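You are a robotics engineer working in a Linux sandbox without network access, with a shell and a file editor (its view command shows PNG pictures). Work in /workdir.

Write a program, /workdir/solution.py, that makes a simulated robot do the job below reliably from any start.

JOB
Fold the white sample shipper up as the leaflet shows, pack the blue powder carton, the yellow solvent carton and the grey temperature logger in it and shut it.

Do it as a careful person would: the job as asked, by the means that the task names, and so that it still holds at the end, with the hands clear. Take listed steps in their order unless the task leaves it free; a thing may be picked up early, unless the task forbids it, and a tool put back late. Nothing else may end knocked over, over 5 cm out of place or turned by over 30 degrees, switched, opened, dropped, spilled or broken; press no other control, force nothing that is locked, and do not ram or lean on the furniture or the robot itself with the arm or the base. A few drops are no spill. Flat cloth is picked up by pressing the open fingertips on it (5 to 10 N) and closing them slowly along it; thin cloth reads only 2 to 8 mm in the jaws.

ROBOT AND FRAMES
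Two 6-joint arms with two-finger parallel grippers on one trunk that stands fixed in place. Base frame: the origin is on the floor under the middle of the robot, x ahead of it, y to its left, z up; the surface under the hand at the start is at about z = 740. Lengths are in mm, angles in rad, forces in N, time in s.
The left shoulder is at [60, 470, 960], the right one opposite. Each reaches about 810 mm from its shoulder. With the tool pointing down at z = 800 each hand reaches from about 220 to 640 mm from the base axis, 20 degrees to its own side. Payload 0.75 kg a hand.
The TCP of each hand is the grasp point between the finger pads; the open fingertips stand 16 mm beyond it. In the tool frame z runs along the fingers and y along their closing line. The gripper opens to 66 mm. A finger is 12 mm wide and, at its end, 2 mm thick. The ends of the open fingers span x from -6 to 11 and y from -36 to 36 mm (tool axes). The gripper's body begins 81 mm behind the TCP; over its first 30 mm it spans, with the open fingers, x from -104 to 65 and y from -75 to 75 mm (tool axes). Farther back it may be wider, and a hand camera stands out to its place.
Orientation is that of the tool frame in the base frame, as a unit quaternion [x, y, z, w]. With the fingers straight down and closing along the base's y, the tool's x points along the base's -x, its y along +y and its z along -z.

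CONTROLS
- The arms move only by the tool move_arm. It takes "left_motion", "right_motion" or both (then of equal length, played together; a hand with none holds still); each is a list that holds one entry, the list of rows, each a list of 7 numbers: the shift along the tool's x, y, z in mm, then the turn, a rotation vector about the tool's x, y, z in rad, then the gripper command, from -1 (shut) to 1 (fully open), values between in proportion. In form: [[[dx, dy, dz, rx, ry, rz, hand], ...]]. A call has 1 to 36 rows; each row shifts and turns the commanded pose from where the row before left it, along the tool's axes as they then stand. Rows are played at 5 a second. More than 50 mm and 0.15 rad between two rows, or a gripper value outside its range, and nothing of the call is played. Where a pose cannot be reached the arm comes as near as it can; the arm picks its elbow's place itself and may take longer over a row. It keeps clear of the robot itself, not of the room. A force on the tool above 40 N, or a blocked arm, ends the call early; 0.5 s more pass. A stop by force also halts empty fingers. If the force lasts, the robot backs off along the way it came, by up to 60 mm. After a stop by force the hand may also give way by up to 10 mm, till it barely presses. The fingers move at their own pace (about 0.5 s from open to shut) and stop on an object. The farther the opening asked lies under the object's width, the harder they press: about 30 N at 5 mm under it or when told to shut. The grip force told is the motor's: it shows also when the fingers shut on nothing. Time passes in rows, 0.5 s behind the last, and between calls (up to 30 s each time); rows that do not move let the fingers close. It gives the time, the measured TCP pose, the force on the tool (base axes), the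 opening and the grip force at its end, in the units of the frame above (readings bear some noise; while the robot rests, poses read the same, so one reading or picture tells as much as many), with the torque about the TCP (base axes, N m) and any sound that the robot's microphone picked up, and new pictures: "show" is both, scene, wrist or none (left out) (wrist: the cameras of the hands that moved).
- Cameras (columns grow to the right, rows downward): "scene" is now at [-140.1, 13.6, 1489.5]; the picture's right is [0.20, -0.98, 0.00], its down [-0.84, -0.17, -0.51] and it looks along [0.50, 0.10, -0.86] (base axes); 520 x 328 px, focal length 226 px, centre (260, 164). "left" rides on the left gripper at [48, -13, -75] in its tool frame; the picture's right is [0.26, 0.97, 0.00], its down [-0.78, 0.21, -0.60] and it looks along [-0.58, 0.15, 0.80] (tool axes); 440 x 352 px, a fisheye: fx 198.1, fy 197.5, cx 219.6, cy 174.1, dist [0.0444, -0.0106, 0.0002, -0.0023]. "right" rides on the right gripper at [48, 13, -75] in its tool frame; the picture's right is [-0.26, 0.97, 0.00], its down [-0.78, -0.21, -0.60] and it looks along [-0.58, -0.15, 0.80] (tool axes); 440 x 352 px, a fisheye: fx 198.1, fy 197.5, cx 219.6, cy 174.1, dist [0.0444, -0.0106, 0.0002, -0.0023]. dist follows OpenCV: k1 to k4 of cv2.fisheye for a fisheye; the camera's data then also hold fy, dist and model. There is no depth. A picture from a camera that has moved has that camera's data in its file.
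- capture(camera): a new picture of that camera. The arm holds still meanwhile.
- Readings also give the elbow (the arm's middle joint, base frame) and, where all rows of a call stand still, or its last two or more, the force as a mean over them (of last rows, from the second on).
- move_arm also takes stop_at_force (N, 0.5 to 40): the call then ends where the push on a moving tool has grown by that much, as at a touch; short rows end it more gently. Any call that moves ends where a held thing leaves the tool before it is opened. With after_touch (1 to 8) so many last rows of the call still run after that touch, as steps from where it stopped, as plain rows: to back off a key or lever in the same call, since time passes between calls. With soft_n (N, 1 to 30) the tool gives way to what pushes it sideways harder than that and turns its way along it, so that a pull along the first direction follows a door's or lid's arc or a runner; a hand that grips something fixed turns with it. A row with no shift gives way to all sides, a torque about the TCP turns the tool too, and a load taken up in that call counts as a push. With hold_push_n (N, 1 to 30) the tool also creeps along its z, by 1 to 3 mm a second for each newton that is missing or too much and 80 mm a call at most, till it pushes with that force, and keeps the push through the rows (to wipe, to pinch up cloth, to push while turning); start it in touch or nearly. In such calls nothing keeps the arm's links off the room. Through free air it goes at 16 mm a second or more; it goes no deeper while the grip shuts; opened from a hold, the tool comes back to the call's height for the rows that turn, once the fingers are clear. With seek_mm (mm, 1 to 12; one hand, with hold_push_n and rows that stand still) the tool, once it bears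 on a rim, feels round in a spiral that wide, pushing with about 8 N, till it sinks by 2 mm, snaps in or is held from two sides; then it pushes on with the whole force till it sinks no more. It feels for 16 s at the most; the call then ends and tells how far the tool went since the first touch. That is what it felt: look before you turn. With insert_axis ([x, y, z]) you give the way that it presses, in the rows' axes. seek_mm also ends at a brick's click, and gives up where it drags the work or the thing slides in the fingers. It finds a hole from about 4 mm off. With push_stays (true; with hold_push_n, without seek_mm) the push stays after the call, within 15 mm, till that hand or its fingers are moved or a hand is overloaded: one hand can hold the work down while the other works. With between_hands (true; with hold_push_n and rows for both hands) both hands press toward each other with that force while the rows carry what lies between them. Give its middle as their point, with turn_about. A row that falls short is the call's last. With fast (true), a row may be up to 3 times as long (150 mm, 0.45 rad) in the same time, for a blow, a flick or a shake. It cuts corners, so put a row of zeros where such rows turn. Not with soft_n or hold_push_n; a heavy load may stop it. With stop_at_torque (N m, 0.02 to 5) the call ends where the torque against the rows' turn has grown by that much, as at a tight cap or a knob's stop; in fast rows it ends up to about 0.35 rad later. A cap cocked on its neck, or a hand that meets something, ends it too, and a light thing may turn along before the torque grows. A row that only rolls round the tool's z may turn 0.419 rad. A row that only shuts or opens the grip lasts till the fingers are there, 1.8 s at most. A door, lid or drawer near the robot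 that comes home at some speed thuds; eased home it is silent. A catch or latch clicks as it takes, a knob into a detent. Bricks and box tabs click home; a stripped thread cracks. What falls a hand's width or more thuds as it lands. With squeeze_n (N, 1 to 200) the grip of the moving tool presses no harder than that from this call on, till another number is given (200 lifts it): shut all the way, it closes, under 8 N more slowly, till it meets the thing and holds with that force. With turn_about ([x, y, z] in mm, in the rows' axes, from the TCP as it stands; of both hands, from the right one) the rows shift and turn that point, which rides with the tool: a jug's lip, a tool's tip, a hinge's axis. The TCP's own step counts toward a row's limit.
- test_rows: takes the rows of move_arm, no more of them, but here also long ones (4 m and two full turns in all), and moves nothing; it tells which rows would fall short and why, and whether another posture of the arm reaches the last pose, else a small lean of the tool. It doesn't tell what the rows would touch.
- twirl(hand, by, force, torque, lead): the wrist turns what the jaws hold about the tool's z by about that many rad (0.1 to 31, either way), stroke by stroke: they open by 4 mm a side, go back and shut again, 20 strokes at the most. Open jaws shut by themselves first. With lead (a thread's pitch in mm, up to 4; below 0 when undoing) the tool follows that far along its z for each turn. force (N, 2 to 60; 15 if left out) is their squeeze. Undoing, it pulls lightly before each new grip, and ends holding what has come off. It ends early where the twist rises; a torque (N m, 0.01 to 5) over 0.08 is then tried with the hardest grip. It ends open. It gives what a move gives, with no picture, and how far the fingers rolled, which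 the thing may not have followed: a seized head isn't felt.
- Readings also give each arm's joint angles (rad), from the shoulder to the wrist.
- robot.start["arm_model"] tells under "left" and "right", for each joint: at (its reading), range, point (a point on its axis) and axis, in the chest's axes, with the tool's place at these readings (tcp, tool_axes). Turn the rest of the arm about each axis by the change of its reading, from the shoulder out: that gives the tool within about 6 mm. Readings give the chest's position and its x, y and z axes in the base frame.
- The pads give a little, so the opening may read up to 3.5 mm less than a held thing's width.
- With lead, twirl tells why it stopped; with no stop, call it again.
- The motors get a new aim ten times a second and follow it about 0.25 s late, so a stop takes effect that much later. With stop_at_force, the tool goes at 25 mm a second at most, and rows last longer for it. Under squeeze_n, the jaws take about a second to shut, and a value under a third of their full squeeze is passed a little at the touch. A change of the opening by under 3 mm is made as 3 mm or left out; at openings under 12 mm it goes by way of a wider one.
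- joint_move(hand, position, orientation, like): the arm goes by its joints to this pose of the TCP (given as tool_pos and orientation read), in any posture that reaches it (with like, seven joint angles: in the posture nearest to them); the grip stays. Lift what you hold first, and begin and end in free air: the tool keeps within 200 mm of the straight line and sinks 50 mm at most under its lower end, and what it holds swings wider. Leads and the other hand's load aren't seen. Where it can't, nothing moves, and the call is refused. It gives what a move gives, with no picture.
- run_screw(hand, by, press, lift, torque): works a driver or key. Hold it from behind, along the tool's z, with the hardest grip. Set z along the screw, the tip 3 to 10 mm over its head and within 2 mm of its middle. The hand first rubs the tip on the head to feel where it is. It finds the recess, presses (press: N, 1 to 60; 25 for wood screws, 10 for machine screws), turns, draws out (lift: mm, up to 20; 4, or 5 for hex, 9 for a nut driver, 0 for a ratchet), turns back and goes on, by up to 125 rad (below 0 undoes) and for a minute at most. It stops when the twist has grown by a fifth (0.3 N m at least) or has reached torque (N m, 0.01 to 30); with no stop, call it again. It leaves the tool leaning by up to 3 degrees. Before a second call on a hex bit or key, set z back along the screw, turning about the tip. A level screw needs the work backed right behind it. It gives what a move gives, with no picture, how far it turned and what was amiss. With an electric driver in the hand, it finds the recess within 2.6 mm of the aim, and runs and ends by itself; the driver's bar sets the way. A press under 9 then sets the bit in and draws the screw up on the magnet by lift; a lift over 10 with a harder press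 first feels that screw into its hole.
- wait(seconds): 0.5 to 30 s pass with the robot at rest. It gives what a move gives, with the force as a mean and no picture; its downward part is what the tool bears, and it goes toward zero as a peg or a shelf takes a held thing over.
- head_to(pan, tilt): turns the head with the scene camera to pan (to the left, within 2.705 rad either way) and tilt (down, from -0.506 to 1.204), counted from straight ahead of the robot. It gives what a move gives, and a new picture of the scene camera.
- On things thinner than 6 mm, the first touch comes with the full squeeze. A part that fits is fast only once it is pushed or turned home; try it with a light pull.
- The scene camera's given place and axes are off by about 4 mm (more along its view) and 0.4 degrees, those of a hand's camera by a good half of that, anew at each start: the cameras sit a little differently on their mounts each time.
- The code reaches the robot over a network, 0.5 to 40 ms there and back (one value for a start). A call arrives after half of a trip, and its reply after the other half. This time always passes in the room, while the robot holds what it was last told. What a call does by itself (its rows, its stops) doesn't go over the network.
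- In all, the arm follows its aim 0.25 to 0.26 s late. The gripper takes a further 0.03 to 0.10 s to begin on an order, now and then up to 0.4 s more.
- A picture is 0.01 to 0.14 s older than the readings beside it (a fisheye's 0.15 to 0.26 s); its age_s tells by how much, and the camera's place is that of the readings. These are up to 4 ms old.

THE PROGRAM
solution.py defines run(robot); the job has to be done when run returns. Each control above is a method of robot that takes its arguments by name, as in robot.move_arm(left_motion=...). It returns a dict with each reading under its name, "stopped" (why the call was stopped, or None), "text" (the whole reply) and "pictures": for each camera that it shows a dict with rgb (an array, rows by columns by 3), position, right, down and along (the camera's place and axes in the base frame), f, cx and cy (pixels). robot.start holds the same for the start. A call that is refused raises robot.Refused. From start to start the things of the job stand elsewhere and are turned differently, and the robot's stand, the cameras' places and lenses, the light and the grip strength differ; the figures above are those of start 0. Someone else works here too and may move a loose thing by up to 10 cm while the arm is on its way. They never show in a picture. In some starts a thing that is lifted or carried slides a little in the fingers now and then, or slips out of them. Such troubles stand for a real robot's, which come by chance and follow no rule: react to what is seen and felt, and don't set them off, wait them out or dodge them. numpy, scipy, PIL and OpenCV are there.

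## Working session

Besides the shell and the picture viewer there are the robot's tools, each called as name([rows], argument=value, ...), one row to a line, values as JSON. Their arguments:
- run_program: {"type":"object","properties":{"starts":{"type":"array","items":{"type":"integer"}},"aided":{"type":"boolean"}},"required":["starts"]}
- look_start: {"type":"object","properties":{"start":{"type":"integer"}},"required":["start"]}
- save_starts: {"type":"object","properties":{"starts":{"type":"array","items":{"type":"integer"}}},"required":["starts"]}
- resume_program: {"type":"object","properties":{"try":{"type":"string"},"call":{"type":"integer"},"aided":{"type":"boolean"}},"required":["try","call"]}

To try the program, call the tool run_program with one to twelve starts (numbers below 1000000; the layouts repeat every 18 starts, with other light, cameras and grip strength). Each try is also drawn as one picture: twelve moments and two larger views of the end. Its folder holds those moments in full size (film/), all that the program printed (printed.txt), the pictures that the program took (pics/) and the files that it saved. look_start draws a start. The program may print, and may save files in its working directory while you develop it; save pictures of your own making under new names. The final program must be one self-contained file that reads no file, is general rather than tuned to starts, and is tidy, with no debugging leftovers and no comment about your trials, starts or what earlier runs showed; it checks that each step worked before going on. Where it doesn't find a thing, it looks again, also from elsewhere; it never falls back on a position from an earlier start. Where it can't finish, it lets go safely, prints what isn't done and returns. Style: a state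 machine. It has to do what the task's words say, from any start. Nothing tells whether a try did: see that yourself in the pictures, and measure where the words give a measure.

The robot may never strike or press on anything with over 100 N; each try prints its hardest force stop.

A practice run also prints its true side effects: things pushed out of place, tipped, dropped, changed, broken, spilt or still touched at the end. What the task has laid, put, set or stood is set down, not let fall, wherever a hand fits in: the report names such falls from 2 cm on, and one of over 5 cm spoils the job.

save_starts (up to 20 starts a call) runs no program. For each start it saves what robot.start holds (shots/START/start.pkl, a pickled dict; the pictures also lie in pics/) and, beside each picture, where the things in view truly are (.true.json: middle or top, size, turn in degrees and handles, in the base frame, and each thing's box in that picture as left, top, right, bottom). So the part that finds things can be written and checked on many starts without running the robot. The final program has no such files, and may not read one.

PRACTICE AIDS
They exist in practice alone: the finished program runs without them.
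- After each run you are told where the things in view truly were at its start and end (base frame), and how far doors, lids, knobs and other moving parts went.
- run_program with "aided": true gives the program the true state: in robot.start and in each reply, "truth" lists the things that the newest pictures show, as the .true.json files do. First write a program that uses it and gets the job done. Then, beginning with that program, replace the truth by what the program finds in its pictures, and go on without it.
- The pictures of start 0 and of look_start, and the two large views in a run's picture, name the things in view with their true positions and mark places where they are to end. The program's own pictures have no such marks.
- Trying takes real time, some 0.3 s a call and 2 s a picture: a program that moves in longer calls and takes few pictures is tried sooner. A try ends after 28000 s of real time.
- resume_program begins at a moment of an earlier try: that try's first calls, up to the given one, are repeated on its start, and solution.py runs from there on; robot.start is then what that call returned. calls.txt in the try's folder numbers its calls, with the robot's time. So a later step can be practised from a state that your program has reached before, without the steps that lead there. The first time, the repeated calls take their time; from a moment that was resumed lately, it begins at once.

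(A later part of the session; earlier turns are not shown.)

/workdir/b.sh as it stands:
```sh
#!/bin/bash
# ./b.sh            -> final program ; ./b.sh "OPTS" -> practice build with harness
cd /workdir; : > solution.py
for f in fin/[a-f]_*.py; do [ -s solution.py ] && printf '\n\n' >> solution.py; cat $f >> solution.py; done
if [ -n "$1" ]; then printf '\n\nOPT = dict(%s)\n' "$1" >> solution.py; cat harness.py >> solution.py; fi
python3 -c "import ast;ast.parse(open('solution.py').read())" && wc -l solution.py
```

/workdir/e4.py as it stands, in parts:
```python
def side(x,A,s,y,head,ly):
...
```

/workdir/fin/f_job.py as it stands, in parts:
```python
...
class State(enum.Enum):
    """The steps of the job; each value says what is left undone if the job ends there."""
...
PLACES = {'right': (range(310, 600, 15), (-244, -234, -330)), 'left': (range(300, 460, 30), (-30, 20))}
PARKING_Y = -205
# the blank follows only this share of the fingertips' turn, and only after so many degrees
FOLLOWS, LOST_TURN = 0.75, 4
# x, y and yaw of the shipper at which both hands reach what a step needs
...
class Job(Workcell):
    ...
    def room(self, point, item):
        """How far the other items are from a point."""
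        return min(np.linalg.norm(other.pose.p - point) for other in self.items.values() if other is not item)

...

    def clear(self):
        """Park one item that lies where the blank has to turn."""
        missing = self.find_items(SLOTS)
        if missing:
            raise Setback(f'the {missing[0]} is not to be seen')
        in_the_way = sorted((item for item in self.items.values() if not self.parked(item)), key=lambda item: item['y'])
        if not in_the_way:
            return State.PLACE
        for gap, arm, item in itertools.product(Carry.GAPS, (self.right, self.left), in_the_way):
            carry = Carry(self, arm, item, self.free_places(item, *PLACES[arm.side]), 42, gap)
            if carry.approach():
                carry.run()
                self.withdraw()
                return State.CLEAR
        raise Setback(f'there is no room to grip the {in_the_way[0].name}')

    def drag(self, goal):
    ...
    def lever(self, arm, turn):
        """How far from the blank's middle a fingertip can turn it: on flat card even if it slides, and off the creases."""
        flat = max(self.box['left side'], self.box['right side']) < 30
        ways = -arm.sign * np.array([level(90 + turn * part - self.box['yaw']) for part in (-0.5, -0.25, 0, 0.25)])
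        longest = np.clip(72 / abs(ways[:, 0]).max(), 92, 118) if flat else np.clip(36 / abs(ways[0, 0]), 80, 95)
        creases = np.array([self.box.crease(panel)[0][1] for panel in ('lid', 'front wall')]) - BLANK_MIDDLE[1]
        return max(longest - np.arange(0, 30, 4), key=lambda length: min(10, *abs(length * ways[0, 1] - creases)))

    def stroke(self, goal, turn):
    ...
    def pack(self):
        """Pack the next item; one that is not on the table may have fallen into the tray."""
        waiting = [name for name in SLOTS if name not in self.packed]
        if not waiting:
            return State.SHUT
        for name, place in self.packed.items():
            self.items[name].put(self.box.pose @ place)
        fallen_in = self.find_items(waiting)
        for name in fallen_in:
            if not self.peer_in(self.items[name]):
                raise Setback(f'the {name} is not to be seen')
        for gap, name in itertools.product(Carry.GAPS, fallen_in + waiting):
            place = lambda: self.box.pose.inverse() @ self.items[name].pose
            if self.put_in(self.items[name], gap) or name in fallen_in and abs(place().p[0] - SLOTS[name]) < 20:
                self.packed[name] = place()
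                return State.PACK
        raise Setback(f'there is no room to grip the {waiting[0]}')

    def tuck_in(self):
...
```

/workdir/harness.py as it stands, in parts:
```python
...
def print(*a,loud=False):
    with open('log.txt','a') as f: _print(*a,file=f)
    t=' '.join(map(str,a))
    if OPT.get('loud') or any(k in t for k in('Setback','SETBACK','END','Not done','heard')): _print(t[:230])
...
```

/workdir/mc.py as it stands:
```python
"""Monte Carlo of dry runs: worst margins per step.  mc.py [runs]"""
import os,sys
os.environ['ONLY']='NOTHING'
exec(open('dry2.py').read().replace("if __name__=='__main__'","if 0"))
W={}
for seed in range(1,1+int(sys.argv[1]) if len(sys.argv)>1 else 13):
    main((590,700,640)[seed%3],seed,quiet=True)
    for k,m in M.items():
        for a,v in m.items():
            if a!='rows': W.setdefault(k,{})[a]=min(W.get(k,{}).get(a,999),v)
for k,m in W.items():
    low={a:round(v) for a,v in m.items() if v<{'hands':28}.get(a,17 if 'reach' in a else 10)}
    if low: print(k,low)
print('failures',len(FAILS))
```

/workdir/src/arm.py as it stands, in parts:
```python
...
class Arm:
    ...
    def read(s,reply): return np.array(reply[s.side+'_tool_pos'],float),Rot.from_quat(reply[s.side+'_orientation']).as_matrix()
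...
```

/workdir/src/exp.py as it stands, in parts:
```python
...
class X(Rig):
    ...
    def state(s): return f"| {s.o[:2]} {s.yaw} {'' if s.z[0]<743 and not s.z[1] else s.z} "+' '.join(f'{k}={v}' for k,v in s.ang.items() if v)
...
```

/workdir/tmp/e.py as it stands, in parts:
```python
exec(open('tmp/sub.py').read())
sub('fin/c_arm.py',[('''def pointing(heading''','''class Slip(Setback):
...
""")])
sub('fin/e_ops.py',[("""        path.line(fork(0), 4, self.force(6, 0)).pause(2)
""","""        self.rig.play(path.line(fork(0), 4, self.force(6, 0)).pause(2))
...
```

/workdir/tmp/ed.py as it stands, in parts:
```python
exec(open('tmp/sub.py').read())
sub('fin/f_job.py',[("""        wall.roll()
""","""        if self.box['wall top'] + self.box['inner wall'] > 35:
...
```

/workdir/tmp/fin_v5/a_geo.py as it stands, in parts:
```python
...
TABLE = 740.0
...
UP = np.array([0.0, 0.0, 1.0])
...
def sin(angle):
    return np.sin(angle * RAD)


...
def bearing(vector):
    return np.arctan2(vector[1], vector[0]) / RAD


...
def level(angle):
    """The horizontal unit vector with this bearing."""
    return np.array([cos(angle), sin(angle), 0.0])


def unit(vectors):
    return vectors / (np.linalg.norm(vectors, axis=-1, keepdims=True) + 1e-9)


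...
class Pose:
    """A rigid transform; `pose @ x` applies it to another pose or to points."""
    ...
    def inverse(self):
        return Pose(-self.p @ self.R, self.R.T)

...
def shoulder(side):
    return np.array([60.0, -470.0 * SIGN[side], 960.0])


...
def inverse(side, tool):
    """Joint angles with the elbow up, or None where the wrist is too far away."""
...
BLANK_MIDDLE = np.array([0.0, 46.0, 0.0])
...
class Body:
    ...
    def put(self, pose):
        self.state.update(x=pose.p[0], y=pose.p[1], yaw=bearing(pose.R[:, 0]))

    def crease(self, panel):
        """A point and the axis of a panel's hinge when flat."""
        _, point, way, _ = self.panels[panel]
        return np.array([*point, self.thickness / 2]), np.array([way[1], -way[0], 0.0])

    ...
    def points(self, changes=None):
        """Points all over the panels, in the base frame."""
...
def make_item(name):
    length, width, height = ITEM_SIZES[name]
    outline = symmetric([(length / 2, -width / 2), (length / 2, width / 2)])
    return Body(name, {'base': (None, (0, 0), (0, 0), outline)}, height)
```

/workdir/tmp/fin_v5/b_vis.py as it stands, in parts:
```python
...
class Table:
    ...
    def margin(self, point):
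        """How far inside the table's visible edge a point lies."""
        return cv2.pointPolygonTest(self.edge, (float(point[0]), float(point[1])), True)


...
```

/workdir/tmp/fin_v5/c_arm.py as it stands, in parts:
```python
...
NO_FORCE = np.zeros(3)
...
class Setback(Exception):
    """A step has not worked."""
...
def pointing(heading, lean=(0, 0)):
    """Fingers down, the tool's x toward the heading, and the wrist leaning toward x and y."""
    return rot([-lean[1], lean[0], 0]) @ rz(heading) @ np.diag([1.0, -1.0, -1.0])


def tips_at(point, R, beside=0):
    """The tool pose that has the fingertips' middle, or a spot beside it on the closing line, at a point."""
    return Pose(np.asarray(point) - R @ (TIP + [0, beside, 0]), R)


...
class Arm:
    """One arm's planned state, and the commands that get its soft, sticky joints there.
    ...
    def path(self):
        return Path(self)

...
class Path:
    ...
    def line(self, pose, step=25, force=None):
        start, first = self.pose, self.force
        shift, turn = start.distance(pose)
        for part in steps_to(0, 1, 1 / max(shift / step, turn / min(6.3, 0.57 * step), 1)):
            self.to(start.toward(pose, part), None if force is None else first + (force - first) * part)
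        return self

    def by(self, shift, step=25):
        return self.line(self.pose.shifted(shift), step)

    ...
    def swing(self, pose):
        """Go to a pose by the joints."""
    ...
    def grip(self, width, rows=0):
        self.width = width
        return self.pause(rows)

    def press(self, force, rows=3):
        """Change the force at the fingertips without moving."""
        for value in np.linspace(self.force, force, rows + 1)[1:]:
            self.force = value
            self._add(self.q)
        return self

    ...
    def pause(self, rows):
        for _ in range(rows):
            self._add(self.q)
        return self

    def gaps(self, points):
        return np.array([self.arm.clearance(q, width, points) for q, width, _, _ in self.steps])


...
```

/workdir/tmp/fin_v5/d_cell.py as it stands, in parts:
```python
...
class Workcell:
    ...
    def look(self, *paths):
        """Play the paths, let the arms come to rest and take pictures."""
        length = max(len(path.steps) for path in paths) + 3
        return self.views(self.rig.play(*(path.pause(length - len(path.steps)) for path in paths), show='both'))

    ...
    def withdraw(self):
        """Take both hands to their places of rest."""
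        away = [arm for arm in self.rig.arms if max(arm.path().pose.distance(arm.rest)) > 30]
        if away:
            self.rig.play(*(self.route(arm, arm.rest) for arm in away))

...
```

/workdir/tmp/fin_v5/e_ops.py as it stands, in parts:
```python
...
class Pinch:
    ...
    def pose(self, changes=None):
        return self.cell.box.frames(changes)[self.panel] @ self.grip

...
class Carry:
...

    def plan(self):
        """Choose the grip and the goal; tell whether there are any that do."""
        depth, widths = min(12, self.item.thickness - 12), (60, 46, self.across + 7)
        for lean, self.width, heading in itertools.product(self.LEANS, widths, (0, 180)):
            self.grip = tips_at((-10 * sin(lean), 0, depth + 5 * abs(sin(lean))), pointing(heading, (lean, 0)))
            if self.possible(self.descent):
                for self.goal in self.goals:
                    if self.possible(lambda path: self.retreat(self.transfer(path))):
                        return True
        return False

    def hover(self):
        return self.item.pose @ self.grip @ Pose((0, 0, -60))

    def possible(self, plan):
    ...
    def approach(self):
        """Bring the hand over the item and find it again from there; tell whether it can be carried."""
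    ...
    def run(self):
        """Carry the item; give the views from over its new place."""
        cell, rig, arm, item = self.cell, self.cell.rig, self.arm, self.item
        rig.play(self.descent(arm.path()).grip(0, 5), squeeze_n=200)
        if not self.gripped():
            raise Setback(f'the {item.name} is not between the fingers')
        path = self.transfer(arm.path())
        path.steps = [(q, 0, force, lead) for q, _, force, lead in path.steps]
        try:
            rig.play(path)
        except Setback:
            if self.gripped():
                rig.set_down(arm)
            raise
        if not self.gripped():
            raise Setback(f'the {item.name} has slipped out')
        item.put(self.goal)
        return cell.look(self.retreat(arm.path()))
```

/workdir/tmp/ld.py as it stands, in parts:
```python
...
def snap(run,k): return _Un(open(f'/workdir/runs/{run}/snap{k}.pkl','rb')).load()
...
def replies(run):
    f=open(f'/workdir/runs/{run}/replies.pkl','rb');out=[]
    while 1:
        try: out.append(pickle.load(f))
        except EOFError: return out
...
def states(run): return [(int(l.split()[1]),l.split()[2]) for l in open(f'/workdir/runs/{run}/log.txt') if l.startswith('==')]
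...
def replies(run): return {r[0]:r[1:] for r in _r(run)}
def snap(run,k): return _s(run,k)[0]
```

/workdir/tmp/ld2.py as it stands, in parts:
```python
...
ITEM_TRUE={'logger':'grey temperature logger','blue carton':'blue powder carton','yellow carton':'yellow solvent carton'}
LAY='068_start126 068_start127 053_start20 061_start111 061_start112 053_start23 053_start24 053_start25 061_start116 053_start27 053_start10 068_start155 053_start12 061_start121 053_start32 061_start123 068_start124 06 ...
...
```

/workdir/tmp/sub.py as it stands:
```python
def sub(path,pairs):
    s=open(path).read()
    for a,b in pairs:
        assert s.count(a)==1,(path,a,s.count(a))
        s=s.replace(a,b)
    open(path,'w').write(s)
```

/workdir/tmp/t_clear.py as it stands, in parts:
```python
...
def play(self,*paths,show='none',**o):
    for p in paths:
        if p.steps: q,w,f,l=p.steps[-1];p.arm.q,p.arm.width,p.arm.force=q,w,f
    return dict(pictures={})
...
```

```bash
cd /workdir && python3 - <<'E'
exec(open('tmp/sub.py').read())
sub('fin/f_job.py',[('''        """How far from the blank's middle a fingertip can turn it: on flat card even if it slides, and off the creases."""
        flat = max(self.box['left side'], self.box['right side']) < 30
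        ways = -arm.sign * np.array([level(90 + turn * part - self.box['yaw']) for part in (-0.5, -0.25, 0, 0.25)])
        longest = np.clip(72 / abs(ways[:, 0]).max(), 92, 118) if flat else np.clip(36 / abs(ways[0, 0]), 80, 95)
        creases = np.array([self.box.crease(panel)[0][1] for panel in ('lid', 'front wall')]) - BLANK_MIDDLE[1]
        return max(longest - np.arange(0, 30, 4), key=lambda length: min(10, *abs(length * ways[0, 1] - creases)))
''','''        """How far from the blank's middle a fingertip is to turn it: on flat card, and off the creases."""
        ways = -arm.sign * np.array([level(90 + turn * part - self.box['yaw']) for part in (-0.5, -0.25, 0, 0.25)])
        if max(self.box['left side'], self.box['right side']) < 30:
            lengths = np.clip(72 / abs(ways[:, 0]).max(), 92, 120) - np.arange(0, 30, 4)
        else:
            lengths = (82, 90, 74, 96, 66)
        creases = np.array([self.box.crease(panel)[0][1] for panel in ('lid', 'front wall')]) - BLANK_MIDDLE[1]
        return max(lengths, key=lambda length: min(10, *abs(length * ways[0, 1] - creases)))
'''),('FOLLOWS, LOST_TURN = 0.75, 4','FOLLOWS, LOST_TURN = 0.85, 4'),
('''PARKING_Y = -205
''','''PARKING_Y = -205
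EASY_REACH = np.array([420, -200, TABLE])
'''),
('''    def clear(self):
''','''    def draw_out(self, items):
        """Draw one of some items that cannot be gripped where they lie toward a free spot within easy reach."""
        for item, arm in itertools.product(items, (self.right, self.left)):
            spots = [spot for spot in (item.pose.p + 70 * level(way) for way in range(0, 360, 30))
                     if self.table.margin(spot) > 29 and self.room(spot, item) > 70
                     and np.linalg.norm(self.box.points() - spot, axis=1).min() > 45]
            spots.sort(key=lambda spot: np.linalg.norm(spot - EASY_REACH))
            draw = Draw(self, arm, item, [Pose(spot, item.pose.R) for spot in spots], 0, 8)
            if draw.approach():
                draw.run()
                return self.withdraw()
        raise Setback('there is no way to grip an item')

    def clear(self):
'''),('''        raise Setback(f'there is no room to grip the {in_the_way[0].name}')
''','''        self.draw_out(in_the_way)
        return State.CLEAR
'''),('''        raise Setback(f'there is no room to grip the {waiting[0]}')
''','''        self.draw_out([self.items[name] for name in waiting if name not in fallen_in])
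        return State.PACK
''')])
sub('fin/e_ops.py',[('''    def plan(self):
        """Choose the grip and the goal; tell whether there are any that do."""
        depth, widths = min(12, self.item.thickness - 12), (60, 46, self.across + 7)
        for lean, self.width, heading in itertools.product(self.LEANS, widths, (0, 180)):
            self.grip = tips_at((-10 * sin(lean), 0, depth + 5 * abs(sin(lean))), pointing(heading, (lean, 0)))
            if self.possible(self.descent):
''','''    def grips(self):
        """The tool's poses on the item, the best first, each with the opening to come down with."""
        depth, widths = min(12, self.item.thickness - 12), (60, 46, self.across + 7)
        for lean, width, heading in itertools.product(self.LEANS, widths, (0, 180)):
            yield tips_at((-10 * sin(lean), 0, depth + 5 * abs(sin(lean))), pointing(heading, (lean, 0))), width

    def plan(self):
        """Choose the grip and the goal; tell whether there are any that do."""
        for self.grip, self.width in self.grips():
            if self.possible(self.descent):
'''),('''        return cell.look(self.retreat(arm.path()))
''','''        return cell.look(self.retreat(arm.path()))


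class Draw(Carry):
    """Slides an item along the table with the fingertips on its top, which reaches farther than a grip."""

    def grips(self):
        for lean, heading, way in itertools.product((0, 20, 35, 45, 55), (180, 0), range(0, 360, 30)):
            spot = (self.item.thickness + 4 * sin(lean)) * UP - 10 * sin(lean) * level(way)
            yield tips_at(spot, pointing(way + heading, lean * level(way))), 60

    def descent(self, path):
        return path.line(self.hover()).grip(0, 3).line(self.item.pose @ self.grip, 10).press(-7 * UP)

    def transfer(self, path):
        pull = 3 * unit(self.goal.p - self.item.pose.p) - 7 * UP
        return path.grip(0).press(pull, 1).line(self.goal @ self.grip, 10).pause(2)

    def retreat(self, path):
        return path.press(NO_FORCE, 2).by(40 * UP - 25 * path.pose.R[:, 2])

    def run(self):
        self.cell.rig.play(self.retreat(self.transfer(self.descent(self.arm.path()))), squeeze_n=200)
        self.item.put(self.goal)
''')])
E
grep -E '^== ' runs/077_start806/log.txt | tr '\n' ' '; cat tmp/t_clear.py | head -40; cat tmp/ld2.py | head -20
```

```text
== 0 SURVEY t=0 real=0 == 3 CALIBRATE t=4 real=11 == 12 CLEAR t=37 real=33 == 20 CLEAR t=53 real=44 == 26 CLEAR t=71 real=58 == 32 CLEAR t=90 real=71 == 38 CLEAR t=98 real=77 == 44 CLEAR t=107 real=83 == 51 CLEAR t=117 real=89 == 58 CLEAR t=126 real=95 == 64 CLEAR t=135 real=100 """dry CLEAR on every layout, with items displaced"""
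exec(open('tmp/ld2.py').read())
import time
def play(self,*paths,show='none',**o):
    for p in paths:
        if p.steps: q,w,f,l=p.steps[-1];p.arm.q,p.arm.width,p.arm.force=q,w,f
    return dict(pictures={})
Rig.play=play;Carry.gripped=lambda s:True
Workcell.look=lambda s,*p:(s.rig.play(*p),collections.defaultdict(int))[1]
Workcell.find_items=lambda *a:[]
def match_item(v,it,*a):
    it.state.update(x=it['x']+rng.normal()*1.5,y=it['y']+rng.normal()*1.5,yaw=it['yaw']+rng.normal()*2);return 1
_run=Carry.run
def crun(s): LOG.append(f"{s.arm.side[0]}:{s.item.name[0]}"+('!' if s.gap<0 else ''));return _run(s)
Carry.run=crun
seeds=range(*map(int,sys.argv[1:3]))
for L,run in enumerate(LAY):
    k=[c for c,s in states(run) if s=='CLEAR'][0];out=[]
    truth={t['name']:t for r in replies(run)[:k] for t in r[5] or []}
    for seed in seeds:
        rng=np.random.default_rng(seed*100+L);job,h=snap(run,k);LOG=[]
        for a in job.rig.arms: a.offsets=rng.normal(size=6)*[.7,.5,.5,2,1.5,2]
        e=rng.normal(size=2)*5
        for n,tn in ITEM_TRUE.items():
            it=job.items[n]=make_item(n);t=truth[tn];it.state.update(x=t['centre'][0]+e[0],y=t['centre'][1]+e[1],yaw=t['yaw'])
        if seed>=100:
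            it=job.items[rng.choice(list(ITEM_TRUE))];s0=dict(it.state)
            while 1:
                d=level(rng.uniform(0,360))*rng.uniform(30,100);it.state.update(x=s0['x']+d[0],y=s0['y']+d[1],yaw=s0['yaw']+rng.uniform(-30,30))
                P=it.points();O=np.vstack([job.box.points()]+[o.points() for o in job.items.values() if o is not it])
                if it['x']>225 and job.table.margin(it.pose.p)>25 and np.linalg.norm(P[:,None,:2]-O[None,:,:2],axis=2).min()>12: break
        desc={n[0]:(round(i['x']),round(i['y']),round(i['yaw'])) for n,i in job.items.items()};t0=time.time()
        try:
            for i in range(9):
                if job.clear() is State.PLACE: break
            else: LOG.append('LOOP')
        except Setback as x: LOG.append(f'FAIL {x} {desc}')
        out.append(' '.join(LOG)+f' {time.time()-t0:.0f}s')
    print(L,' | '.join(out),flush=True)
"""exec'd helper: loads solution code + snapshots offline"""
import sys,os,pickle,glob
sys.path.insert(0,'/workdir')
for f in sorted(glob.glob('/workdir/fin/[a-f]_*.py')): exec(compile(open(f).read(),f,'exec'))
np.set_printoptions(precision=2,suppress=True,linewidth=200,legacy='1.25')
class _Un(pickle.Unpickler):
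    def persistent_load(s,k): return None if k=='robot' else globals()[k]
def snap(run,k): return _Un(open(f'/workdir/runs/{run}/snap{k}.pkl','rb')).load()
def pic(run,k,cam):
    p=pickle.load(open(f'/workdir/runs/{run}/c{k}_{cam}.pic','rb'));p['rgb']=cv2.imdecode(p['rgb'],1);return p
def replies(run):
    f=open(f'/workdir/runs/{run}/replies.pkl','rb');out=[]
    while 1:
        try: out.append(pickle.load(f))
        except EOFError: return out
ITEM_TRUE={'logger':'grey temperature logger','blue carton':'blue powder carton','yellow carton':'yellow solvent carton'}
LAY='068_start126 068_start127 053_start20 061_start111 061_start112 053_start23 053_start24 053_start25 061_start116 053_start27 053_start10 068_start155 053_start12 061_start121 053_start32 061_start123 068_start124 068_start125'.split()
def states(run): return [(int(l.split()[1]),l.split()[2]) for l in open(f'/workdir/runs/{run}/log.txt') if l.startswith('==')]
```

```bash
cd /workdir && nproc && cat > tmp/t_far.py <<'E'
"""dry CLEAR with one item moved 100 mm to an extreme place"""
src=open('tmp/t_clear.py').read().split('seeds=range')[0];exec(src)
_dr=Draw.run
def drun(s): LOG.append(f"DRAW{s.arm.side[0]}");return _dr(s)
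Draw.run=drun
def case(a):
    global rng,LOG
    L,name,way=a;run=LAY[L];k=[c for c,s in states(run) if s=='CLEAR'][0]
    truth={t['name']:t for r in replies(run)[:k] for t in r[5] or []}
    rng=np.random.default_rng(L*1000+way);job,h=snap(run,k);LOG=[]
    for n,tn in ITEM_TRUE.items():
        it=job.items[n]=make_item(n);t=truth[tn];it.state.update(x=t['centre'][0],y=t['centre'][1],yaw=t['yaw'])
    it=job.items[name];d=level(way)*100;it.state.update(x=it['x']+d[0],y=it['y']+d[1])
    P=it.points();O=np.vstack([job.box.points(),job.table.wall]+[o.points() for o in job.items.values() if o is not it])
    far=np.linalg.norm((it.pose.p-shoulder('right'))[:2])
    if not(far>600 or it['x']<250): return
    if job.table.margin(it.pose.p)<(15 if it['x']>300 or job.table.front>260 else -60) or np.linalg.norm(P[:,None,:2]-O[None,:,:2],axis=2).min()<12: return
    desc=(L,name[0],round(it['x']),round(it['y']),round(it['yaw']));t0=time.time()
    try:
        for i in range(11):
            if job.clear() is State.PLACE: break
        else: LOG.append('LOOP')
    except Setback as x: LOG.append('FAIL')
    return desc,LOG,round(time.time()-t0)
import multiprocessing as mp
cv2.setNumThreads(0)
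with mp.get_context('fork').Pool(int(os.cpu_count())) as p: R=[r for r in p.map(case,list(itertools.product(range(18),ITEM_TRUE,range(0,360,45))),1) if r]
pickle.dump(R,open('tmp/far.pkl','wb'))
print(len(R),'cases;',sum(any('DRAW' in x for x in r[1]) for r in R),'with draw; max visits',max(len(r[1]) for r in R),'max s',max(r[2] for r in R))
for r in R:
    if 'FAIL' in r[1] or 'LOOP' in r[1] or sum('DRAW' in x for x in r[1])>1: print(r[0],*r[1],r[2])
E
OMP_NUM_THREADS=1 OPENBLAS_NUM_THREADS=1 timeout 560 python3 tmp/t_far.py
```

```text
2
128 cases; 28 with draw; max visits 6 max s 1
(0, 'l', 162, 8, 54) r:b r:y FAIL 1
(0, 'l', 162, -134, 54) r:b r:y FAIL 1
(1, 'b', 178, -93, 45) r:l r:y FAIL 1
(8, 'b', 165, 205, 11) r:y r:l FAIL 1
(8, 'b', 165, 63, 11) r:y r:l FAIL 1
(8, 'y', 196, -88, 3) r:l l:b r:b FAIL 1
(9, 'y', 678, -38, -167) r:b r:l FAIL 0
(11, 'l', 197, 33, 99) r:b r:y FAIL 1
(11, 'l', 168, -38, 99) r:b r:y FAIL 1
(11, 'l', 197, -109, 99) r:b r:y FAIL 1
(12, 'l', 641, -23, -116) r:y r:b FAIL 0
(15, 'l', 186, -24, -121) r:b r:y FAIL 1
(17, 'b', 170, -71, 34) r:y r:l FAIL 1
(17, 'b', 170, -213, 34) r:y r:l FAIL 1
```

```bash
cd /workdir && cat > tmp/t_far1.py <<'E'
exec(open('tmp/t_far.py').read().split('import multiprocessing')[0])
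_pl=Draw.plan
def pl(s):
    r=_pl(s)
    if not r and s.arm.side=='right':
        print('goals',[g.p[:2].round() for g in s.goals][:3],'back',s.cell.table.back,s.cell.table.margin(s.item.pose.p))
        for s.grip,s.width in s.grips():
            try:
                path=s.arm.path().swing(s.hover());del path.steps[:];s.descent(path)
                print((s.item.pose@s.grip).R[:,2],(s.item.pose@s.grip).R[2,0].round(1),path.q.round(),path.gaps(s.obstacles).min().round())
            except Unreachable as e: pass
    return r
Draw.plan=pl
print(case((12,'logger',0)));print(case((9,'yellow carton',0)))
E
python3 tmp/t_far1.py | cut -c1-170
```

```text
goals [array([580., -58.]), array([606., -84.]), array([571., -23.])] back 668.0 309.0
((12, 'l', 641, -23, -116), ['r:y', 'r:b', 'FAIL'], 0)
goals [array([617., -73.]), array([643., -99.]), array([608., -38.])] back 632.0 254.0
((9, 'y', 678, -38, -167), ['r:b', 'r:l', 'FAIL'], 0)
```

```bash
cd /workdir && cat > tmp/t_far1.py <<'E'
exec(open('tmp/ld2.py').read())
a=Arm('right')
for x,y in((641,-23),(678,-38),(637,-124)):
  p=np.array([x,y,771.]);b=bearing(shoulder('right')-p)
  for lean in(35,45,55,62):
    T=tips_at(p,pointing(b+180,lean*level(b)));T2=tips_at(p,pointing(b,lean*level(b)))
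    print(x,y,lean,inverse('right',T),inverse('right',T2),inverse('right',T2@Pose((0,0,-60))))
E
python3 tmp/t_far1.py | cut -c1-170
```

```text
641 -23 35 [  37.57   77.79   16.02    0.     51.19 -180.  ] None [37.57 58.23 44.72  0.   42.05 -0.  ]
641 -23 45 [  37.57   65.49   46.     -0.     23.51 -180.  ] [37.57 66.96 41.53 -0.   26.51 -0.  ] [37.57 51.35 64.55 -0.   19.1   0.  ]
641 -23 55 [ 37.57  63.08  57.29  -0.     4.63 180.  ] [37.57 63.35 54.93 -0.    6.72  0.  ] [  37.57   49.51   76.41 -180.      0.91  180.  ]
641 -23 62 [ 37.57  63.39  61.81 180.     7.19  -0.  ] [  37.57   63.12   60.36  180.      5.47 -180.  ] [  37.57   50.27   81.74  180.     14.01 -180.  ]
678 -38 35 None None [34.95 67.87 25.51 -0.   51.62  0.  ]
678 -38 45 [  34.95   74.11   28.29   -0.     32.6  -180.  ] [34.95 81.46 12.01 -0.   41.53  0.  ] [34.95 56.17 54.87 -0.   23.96  0.  ]
678 -38 55 [  34.95   68.48   45.84   -0.     10.67 -180.  ] [34.95 69.19 42.66 -0.   13.15  0.  ] [34.95 53.23 68.62 -0.    3.15  0.  ]
678 -38 62 [  34.95   68.04   51.68 -180.      1.71   -0.  ] [34.95 68.   49.84 -0.    0.16  0.  ] [ 34.95  53.54  74.59 180.    10.12 180.  ]
637 -124 35 [ 30.95  54.68  63.07   0.    27.25 180.  ] [30.95 55.85 59.46  0.   29.7  -0.  ] [30.95 43.81 72.99  0.   28.2   0.  ]
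637 -124 45 [  30.95   52.25   73.72    0.      9.03 -180.  ] [30.95 52.63 71.28  0.   11.09  0.  ] [30.95 40.6  86.08  0.    8.31 -0.  ]
637 -124 55 [  30.95   52.37   80.74 -180.      8.11    0.  ] [  30.95   52.12   79.19 -180.      6.31  180.  ] [  30.95   40.64   95.23 -180.     10.87  180.  ]
637 -124 62 [  30.95   53.73   83.78 -180.     19.52   -0.  ] [  30.95   53.1    82.8  -180.     17.91  180.  ] [  30.95   42.42   99.5  -180.     23.92  180.  ]
```

```bash
cd /workdir && python3 - <<'E'
exec(open('tmp/sub.py').read())
sub('fin/e_ops.py',[('''        for lean, heading, way in itertools.product((0, 20, 35, 45, 55), (180, 0), range(0, 360, 30)):
            spot = (self.item.thickness + 4 * sin(lean)) * UP - 10 * sin(lean) * level(way)
''','''        for beyond, lean, heading, way in itertools.product((12, -6), (0, 20, 35, 43, 50), (180, 0), range(0, 360, 15)):
            spot = (self.item.thickness + 4 * sin(lean)) * UP - beyond * sin(lean) * level(way)
''')])
E
OMP_NUM_THREADS=1 OPENBLAS_NUM_THREADS=1 timeout 560 python3 tmp/t_far.py; ./b.sh "stop='PLACE', resume='077_start806/snap32', show=['draw_out'], split=6"
```

```text
128 cases; 32 with draw; max visits 6 max s 2
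(0, 'l', 162, 8, 54) r:b r:y FAIL 2
(0, 'l', 162, -134, 54) r:b r:y FAIL 2
(1, 'b', 178, -93, 45) r:l r:y FAIL 2
(8, 'b', 165, 205, 11) r:y r:l FAIL 2
(8, 'b', 165, 63, 11) r:y r:l FAIL 2
(9, 'y', 678, -38, -167) r:b r:l FAIL 0
(11, 'l', 168, -38, 99) r:b r:y FAIL 2
(15, 'l', 186, -24, -121) r:b r:y FAIL 2
(17, 'b', 170, -71, 34) r:y r:l FAIL 2
(17, 'b', 170, -213, 34) r:y r:l FAIL 2
2301 solution.py
```

resume_program(try="077_start806", call=32, aided=true)

```text
start 806: the program ran to its end; ended at 135 s after 22 calls; force stops 0; side effects: none; picture: runs/079_start806/film.png
truly, at the start (base frame, mm): white sample shipper middle [549.0, 216.0, 741.0], turned 0.0 degrees; blue powder carton middle [548.0, -167.0, 755.0], turned 106.0 degrees; white sample shipper inside top [549.0, 218.0, 743.0], turned 0.0 degrees; yellow solvent carton middle [494.0, -44.0, 755.0], turned -28.0 degrees; grey temperature logger middle [332.0, -15.0, 749.0], turned -72.0 degrees; white sample shipper left side middle [441.0, 215.0, 741.0], turned to 0.0 degrees (shut 90.0, open 0.0); white sample shipper left back ear middle [440.0, 295.0, 741.0], turned to 0.0 degrees (shut 90.0, open 0.0); white sample shipper left front ear middle [442.0, 132.0, 741.0], turned to -0.0 degrees (shut 90.0, open 0.0); white sample shipper left lid wing middle [450.0, 374.0, 741.0], turned to 0.0 degrees (shut 90.0, open 0.0); white sample shipper back wall middle [548.0, 297.0, 741.0], turned to -0.0 degrees (shut 90.0, open 0.0); white sample shipper front wall middle [550.0, 135.0, 741.0], turned to -0.0 degrees (shut 90.0, open 0.0); white sample shipper wall top middle [550.0, 110.0, 741.0], turned to -0.0 degrees (shut 90.0, open 0.0); white sample shipper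 lid middle [548.0, 372.0, 741.0], turned to -0.0 degrees (shut 90.0, open 0.0); white sample shipper inner wall middle [550.0, 86.0, 741.0], turned to 0.0 degrees (shut 90.0, open 0.0); white sample shipper lid flap middle [547.0, 443.0, 741.0], turned to 0.0 degrees (shut 90.0, open 0.0); white sample shipper right side middle [657.0, 217.0, 741.0], turned to 0.0 degrees (shut 90.0, open 0.0)
truly, at the end (base frame, mm): white sample shipper middle [549.0, 216.0, 741.0], turned 0.0 degrees; blue powder carton middle [490.0, -241.0, 755.0], turned -180.0 degrees; white sample shipper inside top [549.0, 218.0, 743.0], turned 0.0 degrees; yellow solvent carton middle [310.0, -242.0, 755.0], turned -1.0 degrees; grey temperature logger middle [402.0, -242.0, 749.0], turned 0.0 degrees; white sample shipper left lid wing middle [450.0, 374.0, 741.0], turned to 0.0 degrees (shut 90.0, open 0.0); white sample shipper left back ear middle [440.0, 295.0, 741.0], turned to 0.0 degrees (shut 90.0, open 0.0); white sample shipper lid flap middle [547.0, 443.0, 741.0], turned to 0.0 degrees (shut 90.0, open 0.0); white sample shipper lid middle [548.0, 372.0, 741.0], turned to -0.0 degrees (shut 90.0, open 0.0); white sample shipper left side middle [441.0, 215.0, 741.0], turned to 0.0 degrees (shut 90.0, open 0.0); white sample shipper back wall middle [548.0, 297.0, 741.0], turned to -0.0 degrees (shut 90.0, open 0.0); white sample shipper left front ear middle [442.0, 132.0, 741.0], turned to -0.0 degrees (shut 90.0, open 0.0)
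truly, parts that move: white sample shipper left side turns from 90 (shut) to 0 (open) degrees: 0 at the start, 0 to 0 on the way, 0 at the end; white sample shipper left back ear turns from 90 (shut) to 0 (open) degrees: 0 at the start, 0 to 0 on the way, 0 at the end; white sample shipper left front ear turns from 90 (shut) to 0 (open) degrees: -0 at the start, -0 to -0 on the way, -0 at the end; white sample shipper left lid wing turns from 90 (shut) to 0 (open) degrees: 0 at the start, 0 to 0 on the way, 0 at the end; white sample shipper back wall turns from 90 (shut) to 0 (open) degrees: -0 at the start, -0 to -0 on the way, -0 at the end; white sample shipper front wall turns from 90 (shut) to 0 (open) degrees: -0 at the start, -0 to -0 on the way, -0 at the end; white sample shipper wall top turns from 90 (shut) to 0 (open) degrees: -0 at the start, -0 to -0 on the way, -0 at the end; white sample shipper lid turns from 90 (shut) to 0 (open) degrees: -0 at the start, -0 to -0 on the way, -0 at the end
END t=135 real=64 at 549 216 0 err 1 -4 1
```

```bash
cd /workdir && cut -c1-150 runs/079*/log.txt
```

```text
== 32 CLEAR t=90 real=32
33 items blue 637 -123 102 (err -0 1 -1) yell 312 -245 0 (err 2 -3 1) logg 401 -243 177 (err -1 -1 -3) 
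34  > draw_out.approach r [-154.4 -628.9  238.7] F[-7. -2. -2.] w60.1 549 216 741 0 0
35  > draw_out.approach r [ -48.7 -560.3  209.6] F[-8. -4. -0.] w60.1 549 216 741 0 0
36  > draw_out.approach r [  27.3 -456.8  157.3] F[-10.  -6.   0.] w60.1 549 216 741 0 0
37  > draw_out.approach r [  55.9 -335.1   82.5] F[-11.  -9.   2.] w60.1 549 216 741 0 0
38  > draw_out.approach r [  57.2 -334.6   82. ] F[-8. -7.  2.] w60.1 549 216 741 0 0
38 match 0.80 blue 637 -125 102 (err -0 -1 -1)
39  > clear.draw_out r [  67.3 -337.6   65.1] F[-12.  -9.   3.] w0.0 549 216 741 0 0
40  > clear.draw_out r [  90.8 -336.    36.1] F[-1. -1.  8.] w0.0 549 216 741 0 0
41  > clear.draw_out r [  55.2 -356.    35.9] F[12.  9.  4.] w0.0 549 216 741 0 0
42  > clear.draw_out r [  29.  -370.7   35.8] F[5. 2. 0.] w0.0 549 216 741 0 0
43  > clear.draw_out r [  16.9 -368.8   96.2] F[10.  8. -4.] w0.0 549 216 741 0 0
44  > draw_out.withdraw r [ -12.  -486.5  157. ] F[11.  7. -3.] w0.0 549 216 741 0 0
45  > draw_out.withdraw r [ -80.2 -578.1  203.1] F[ 9.  4. -0.] w0.0 549 216 741 0 0
46  > draw_out.withdraw r [-172.2 -637.6  229.4] F[8. 3. 0.] w0.0 549 216 741 0 0
47  > draw_out.withdraw r [-270.2 -659.3  244.8] F[9. 2. 1.] w0.0 549 216 741 0 0
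== 47 CLEAR t=115 real=52
48 items blue 577 -156 102 (err 1 0 -1) yell 313 -245 0 (err 3 -3 1) logg 401 -243 177 (err -1 -1 -3) 
49 match 0.70 blue 577 -159 102 (err 1 -3 -1)
== 53 CLEAR t=134 real=62
54 items blue 488 -240 177 (err -2 1 -3) yell 313 -246 0 (err 3 -4 1) logg 401 -243 177 (err -1 -1 -3) 
== 54 PLACE t=135 real=64
halted
END t=135 real=64 at 549 216 0 err 1 -4 1 
```

```bash
cd /workdir && awk 'length>120' fin/*.py | head; ./b.sh && python3 mc.py 3 2>&1 | tail -30; wc -l solution.py
```

```text
2175 solution.py
front_wall.seat.draw_down {'rfing': 7}
lid.fold {'lbox': 9}
shut.tuck_in {'lbox': -11}
shut.lift_off {'lbox': -10}
failures 0
2175 solution.py
```

```bash
cd /workdir && cp -r fin tmp/fin_v6 && ./b.sh "setbacks=6" && tail -5 solution.py && cat b.sh
```

```text
2301 solution.py
                n=int(np.argmin([abs(p.arm.pose_at(s[0]).p[1]-k) for s in p.steps]));q=p.steps[n][0]
                p.steps=p.steps[:n+1]+[(q,0,NO_FORCE,0)]*2+[(q,46,NO_FORCE,0)]*4;old(self,p,show='both')
                print('dropped',[(t['name'][:6],t['centre'],t['yaw'],t['tilt']) for n,t in H['truth'].items() if n in ITEM_TRUE.values()]);raise Setback('dropped')
        return old(self,*paths,**kw)
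    Rig.play=play
#!/bin/bash
# ./b.sh            -> final program ; ./b.sh "OPTS" -> practice build with harness
cd /workdir; : > solution.py
for f in fin/[a-f]_*.py; do [ -s solution.py ] && printf '\n\n' >> solution.py; cat $f >> solution.py; done
if [ -n "$1" ]; then printf '\n\nOPT = dict(%s)\n' "$1" >> solution.py; cat harness.py >> solution.py; fi
python3 -c "import ast;ast.parse(open('solution.py').read())" && wc -l solution.py
```

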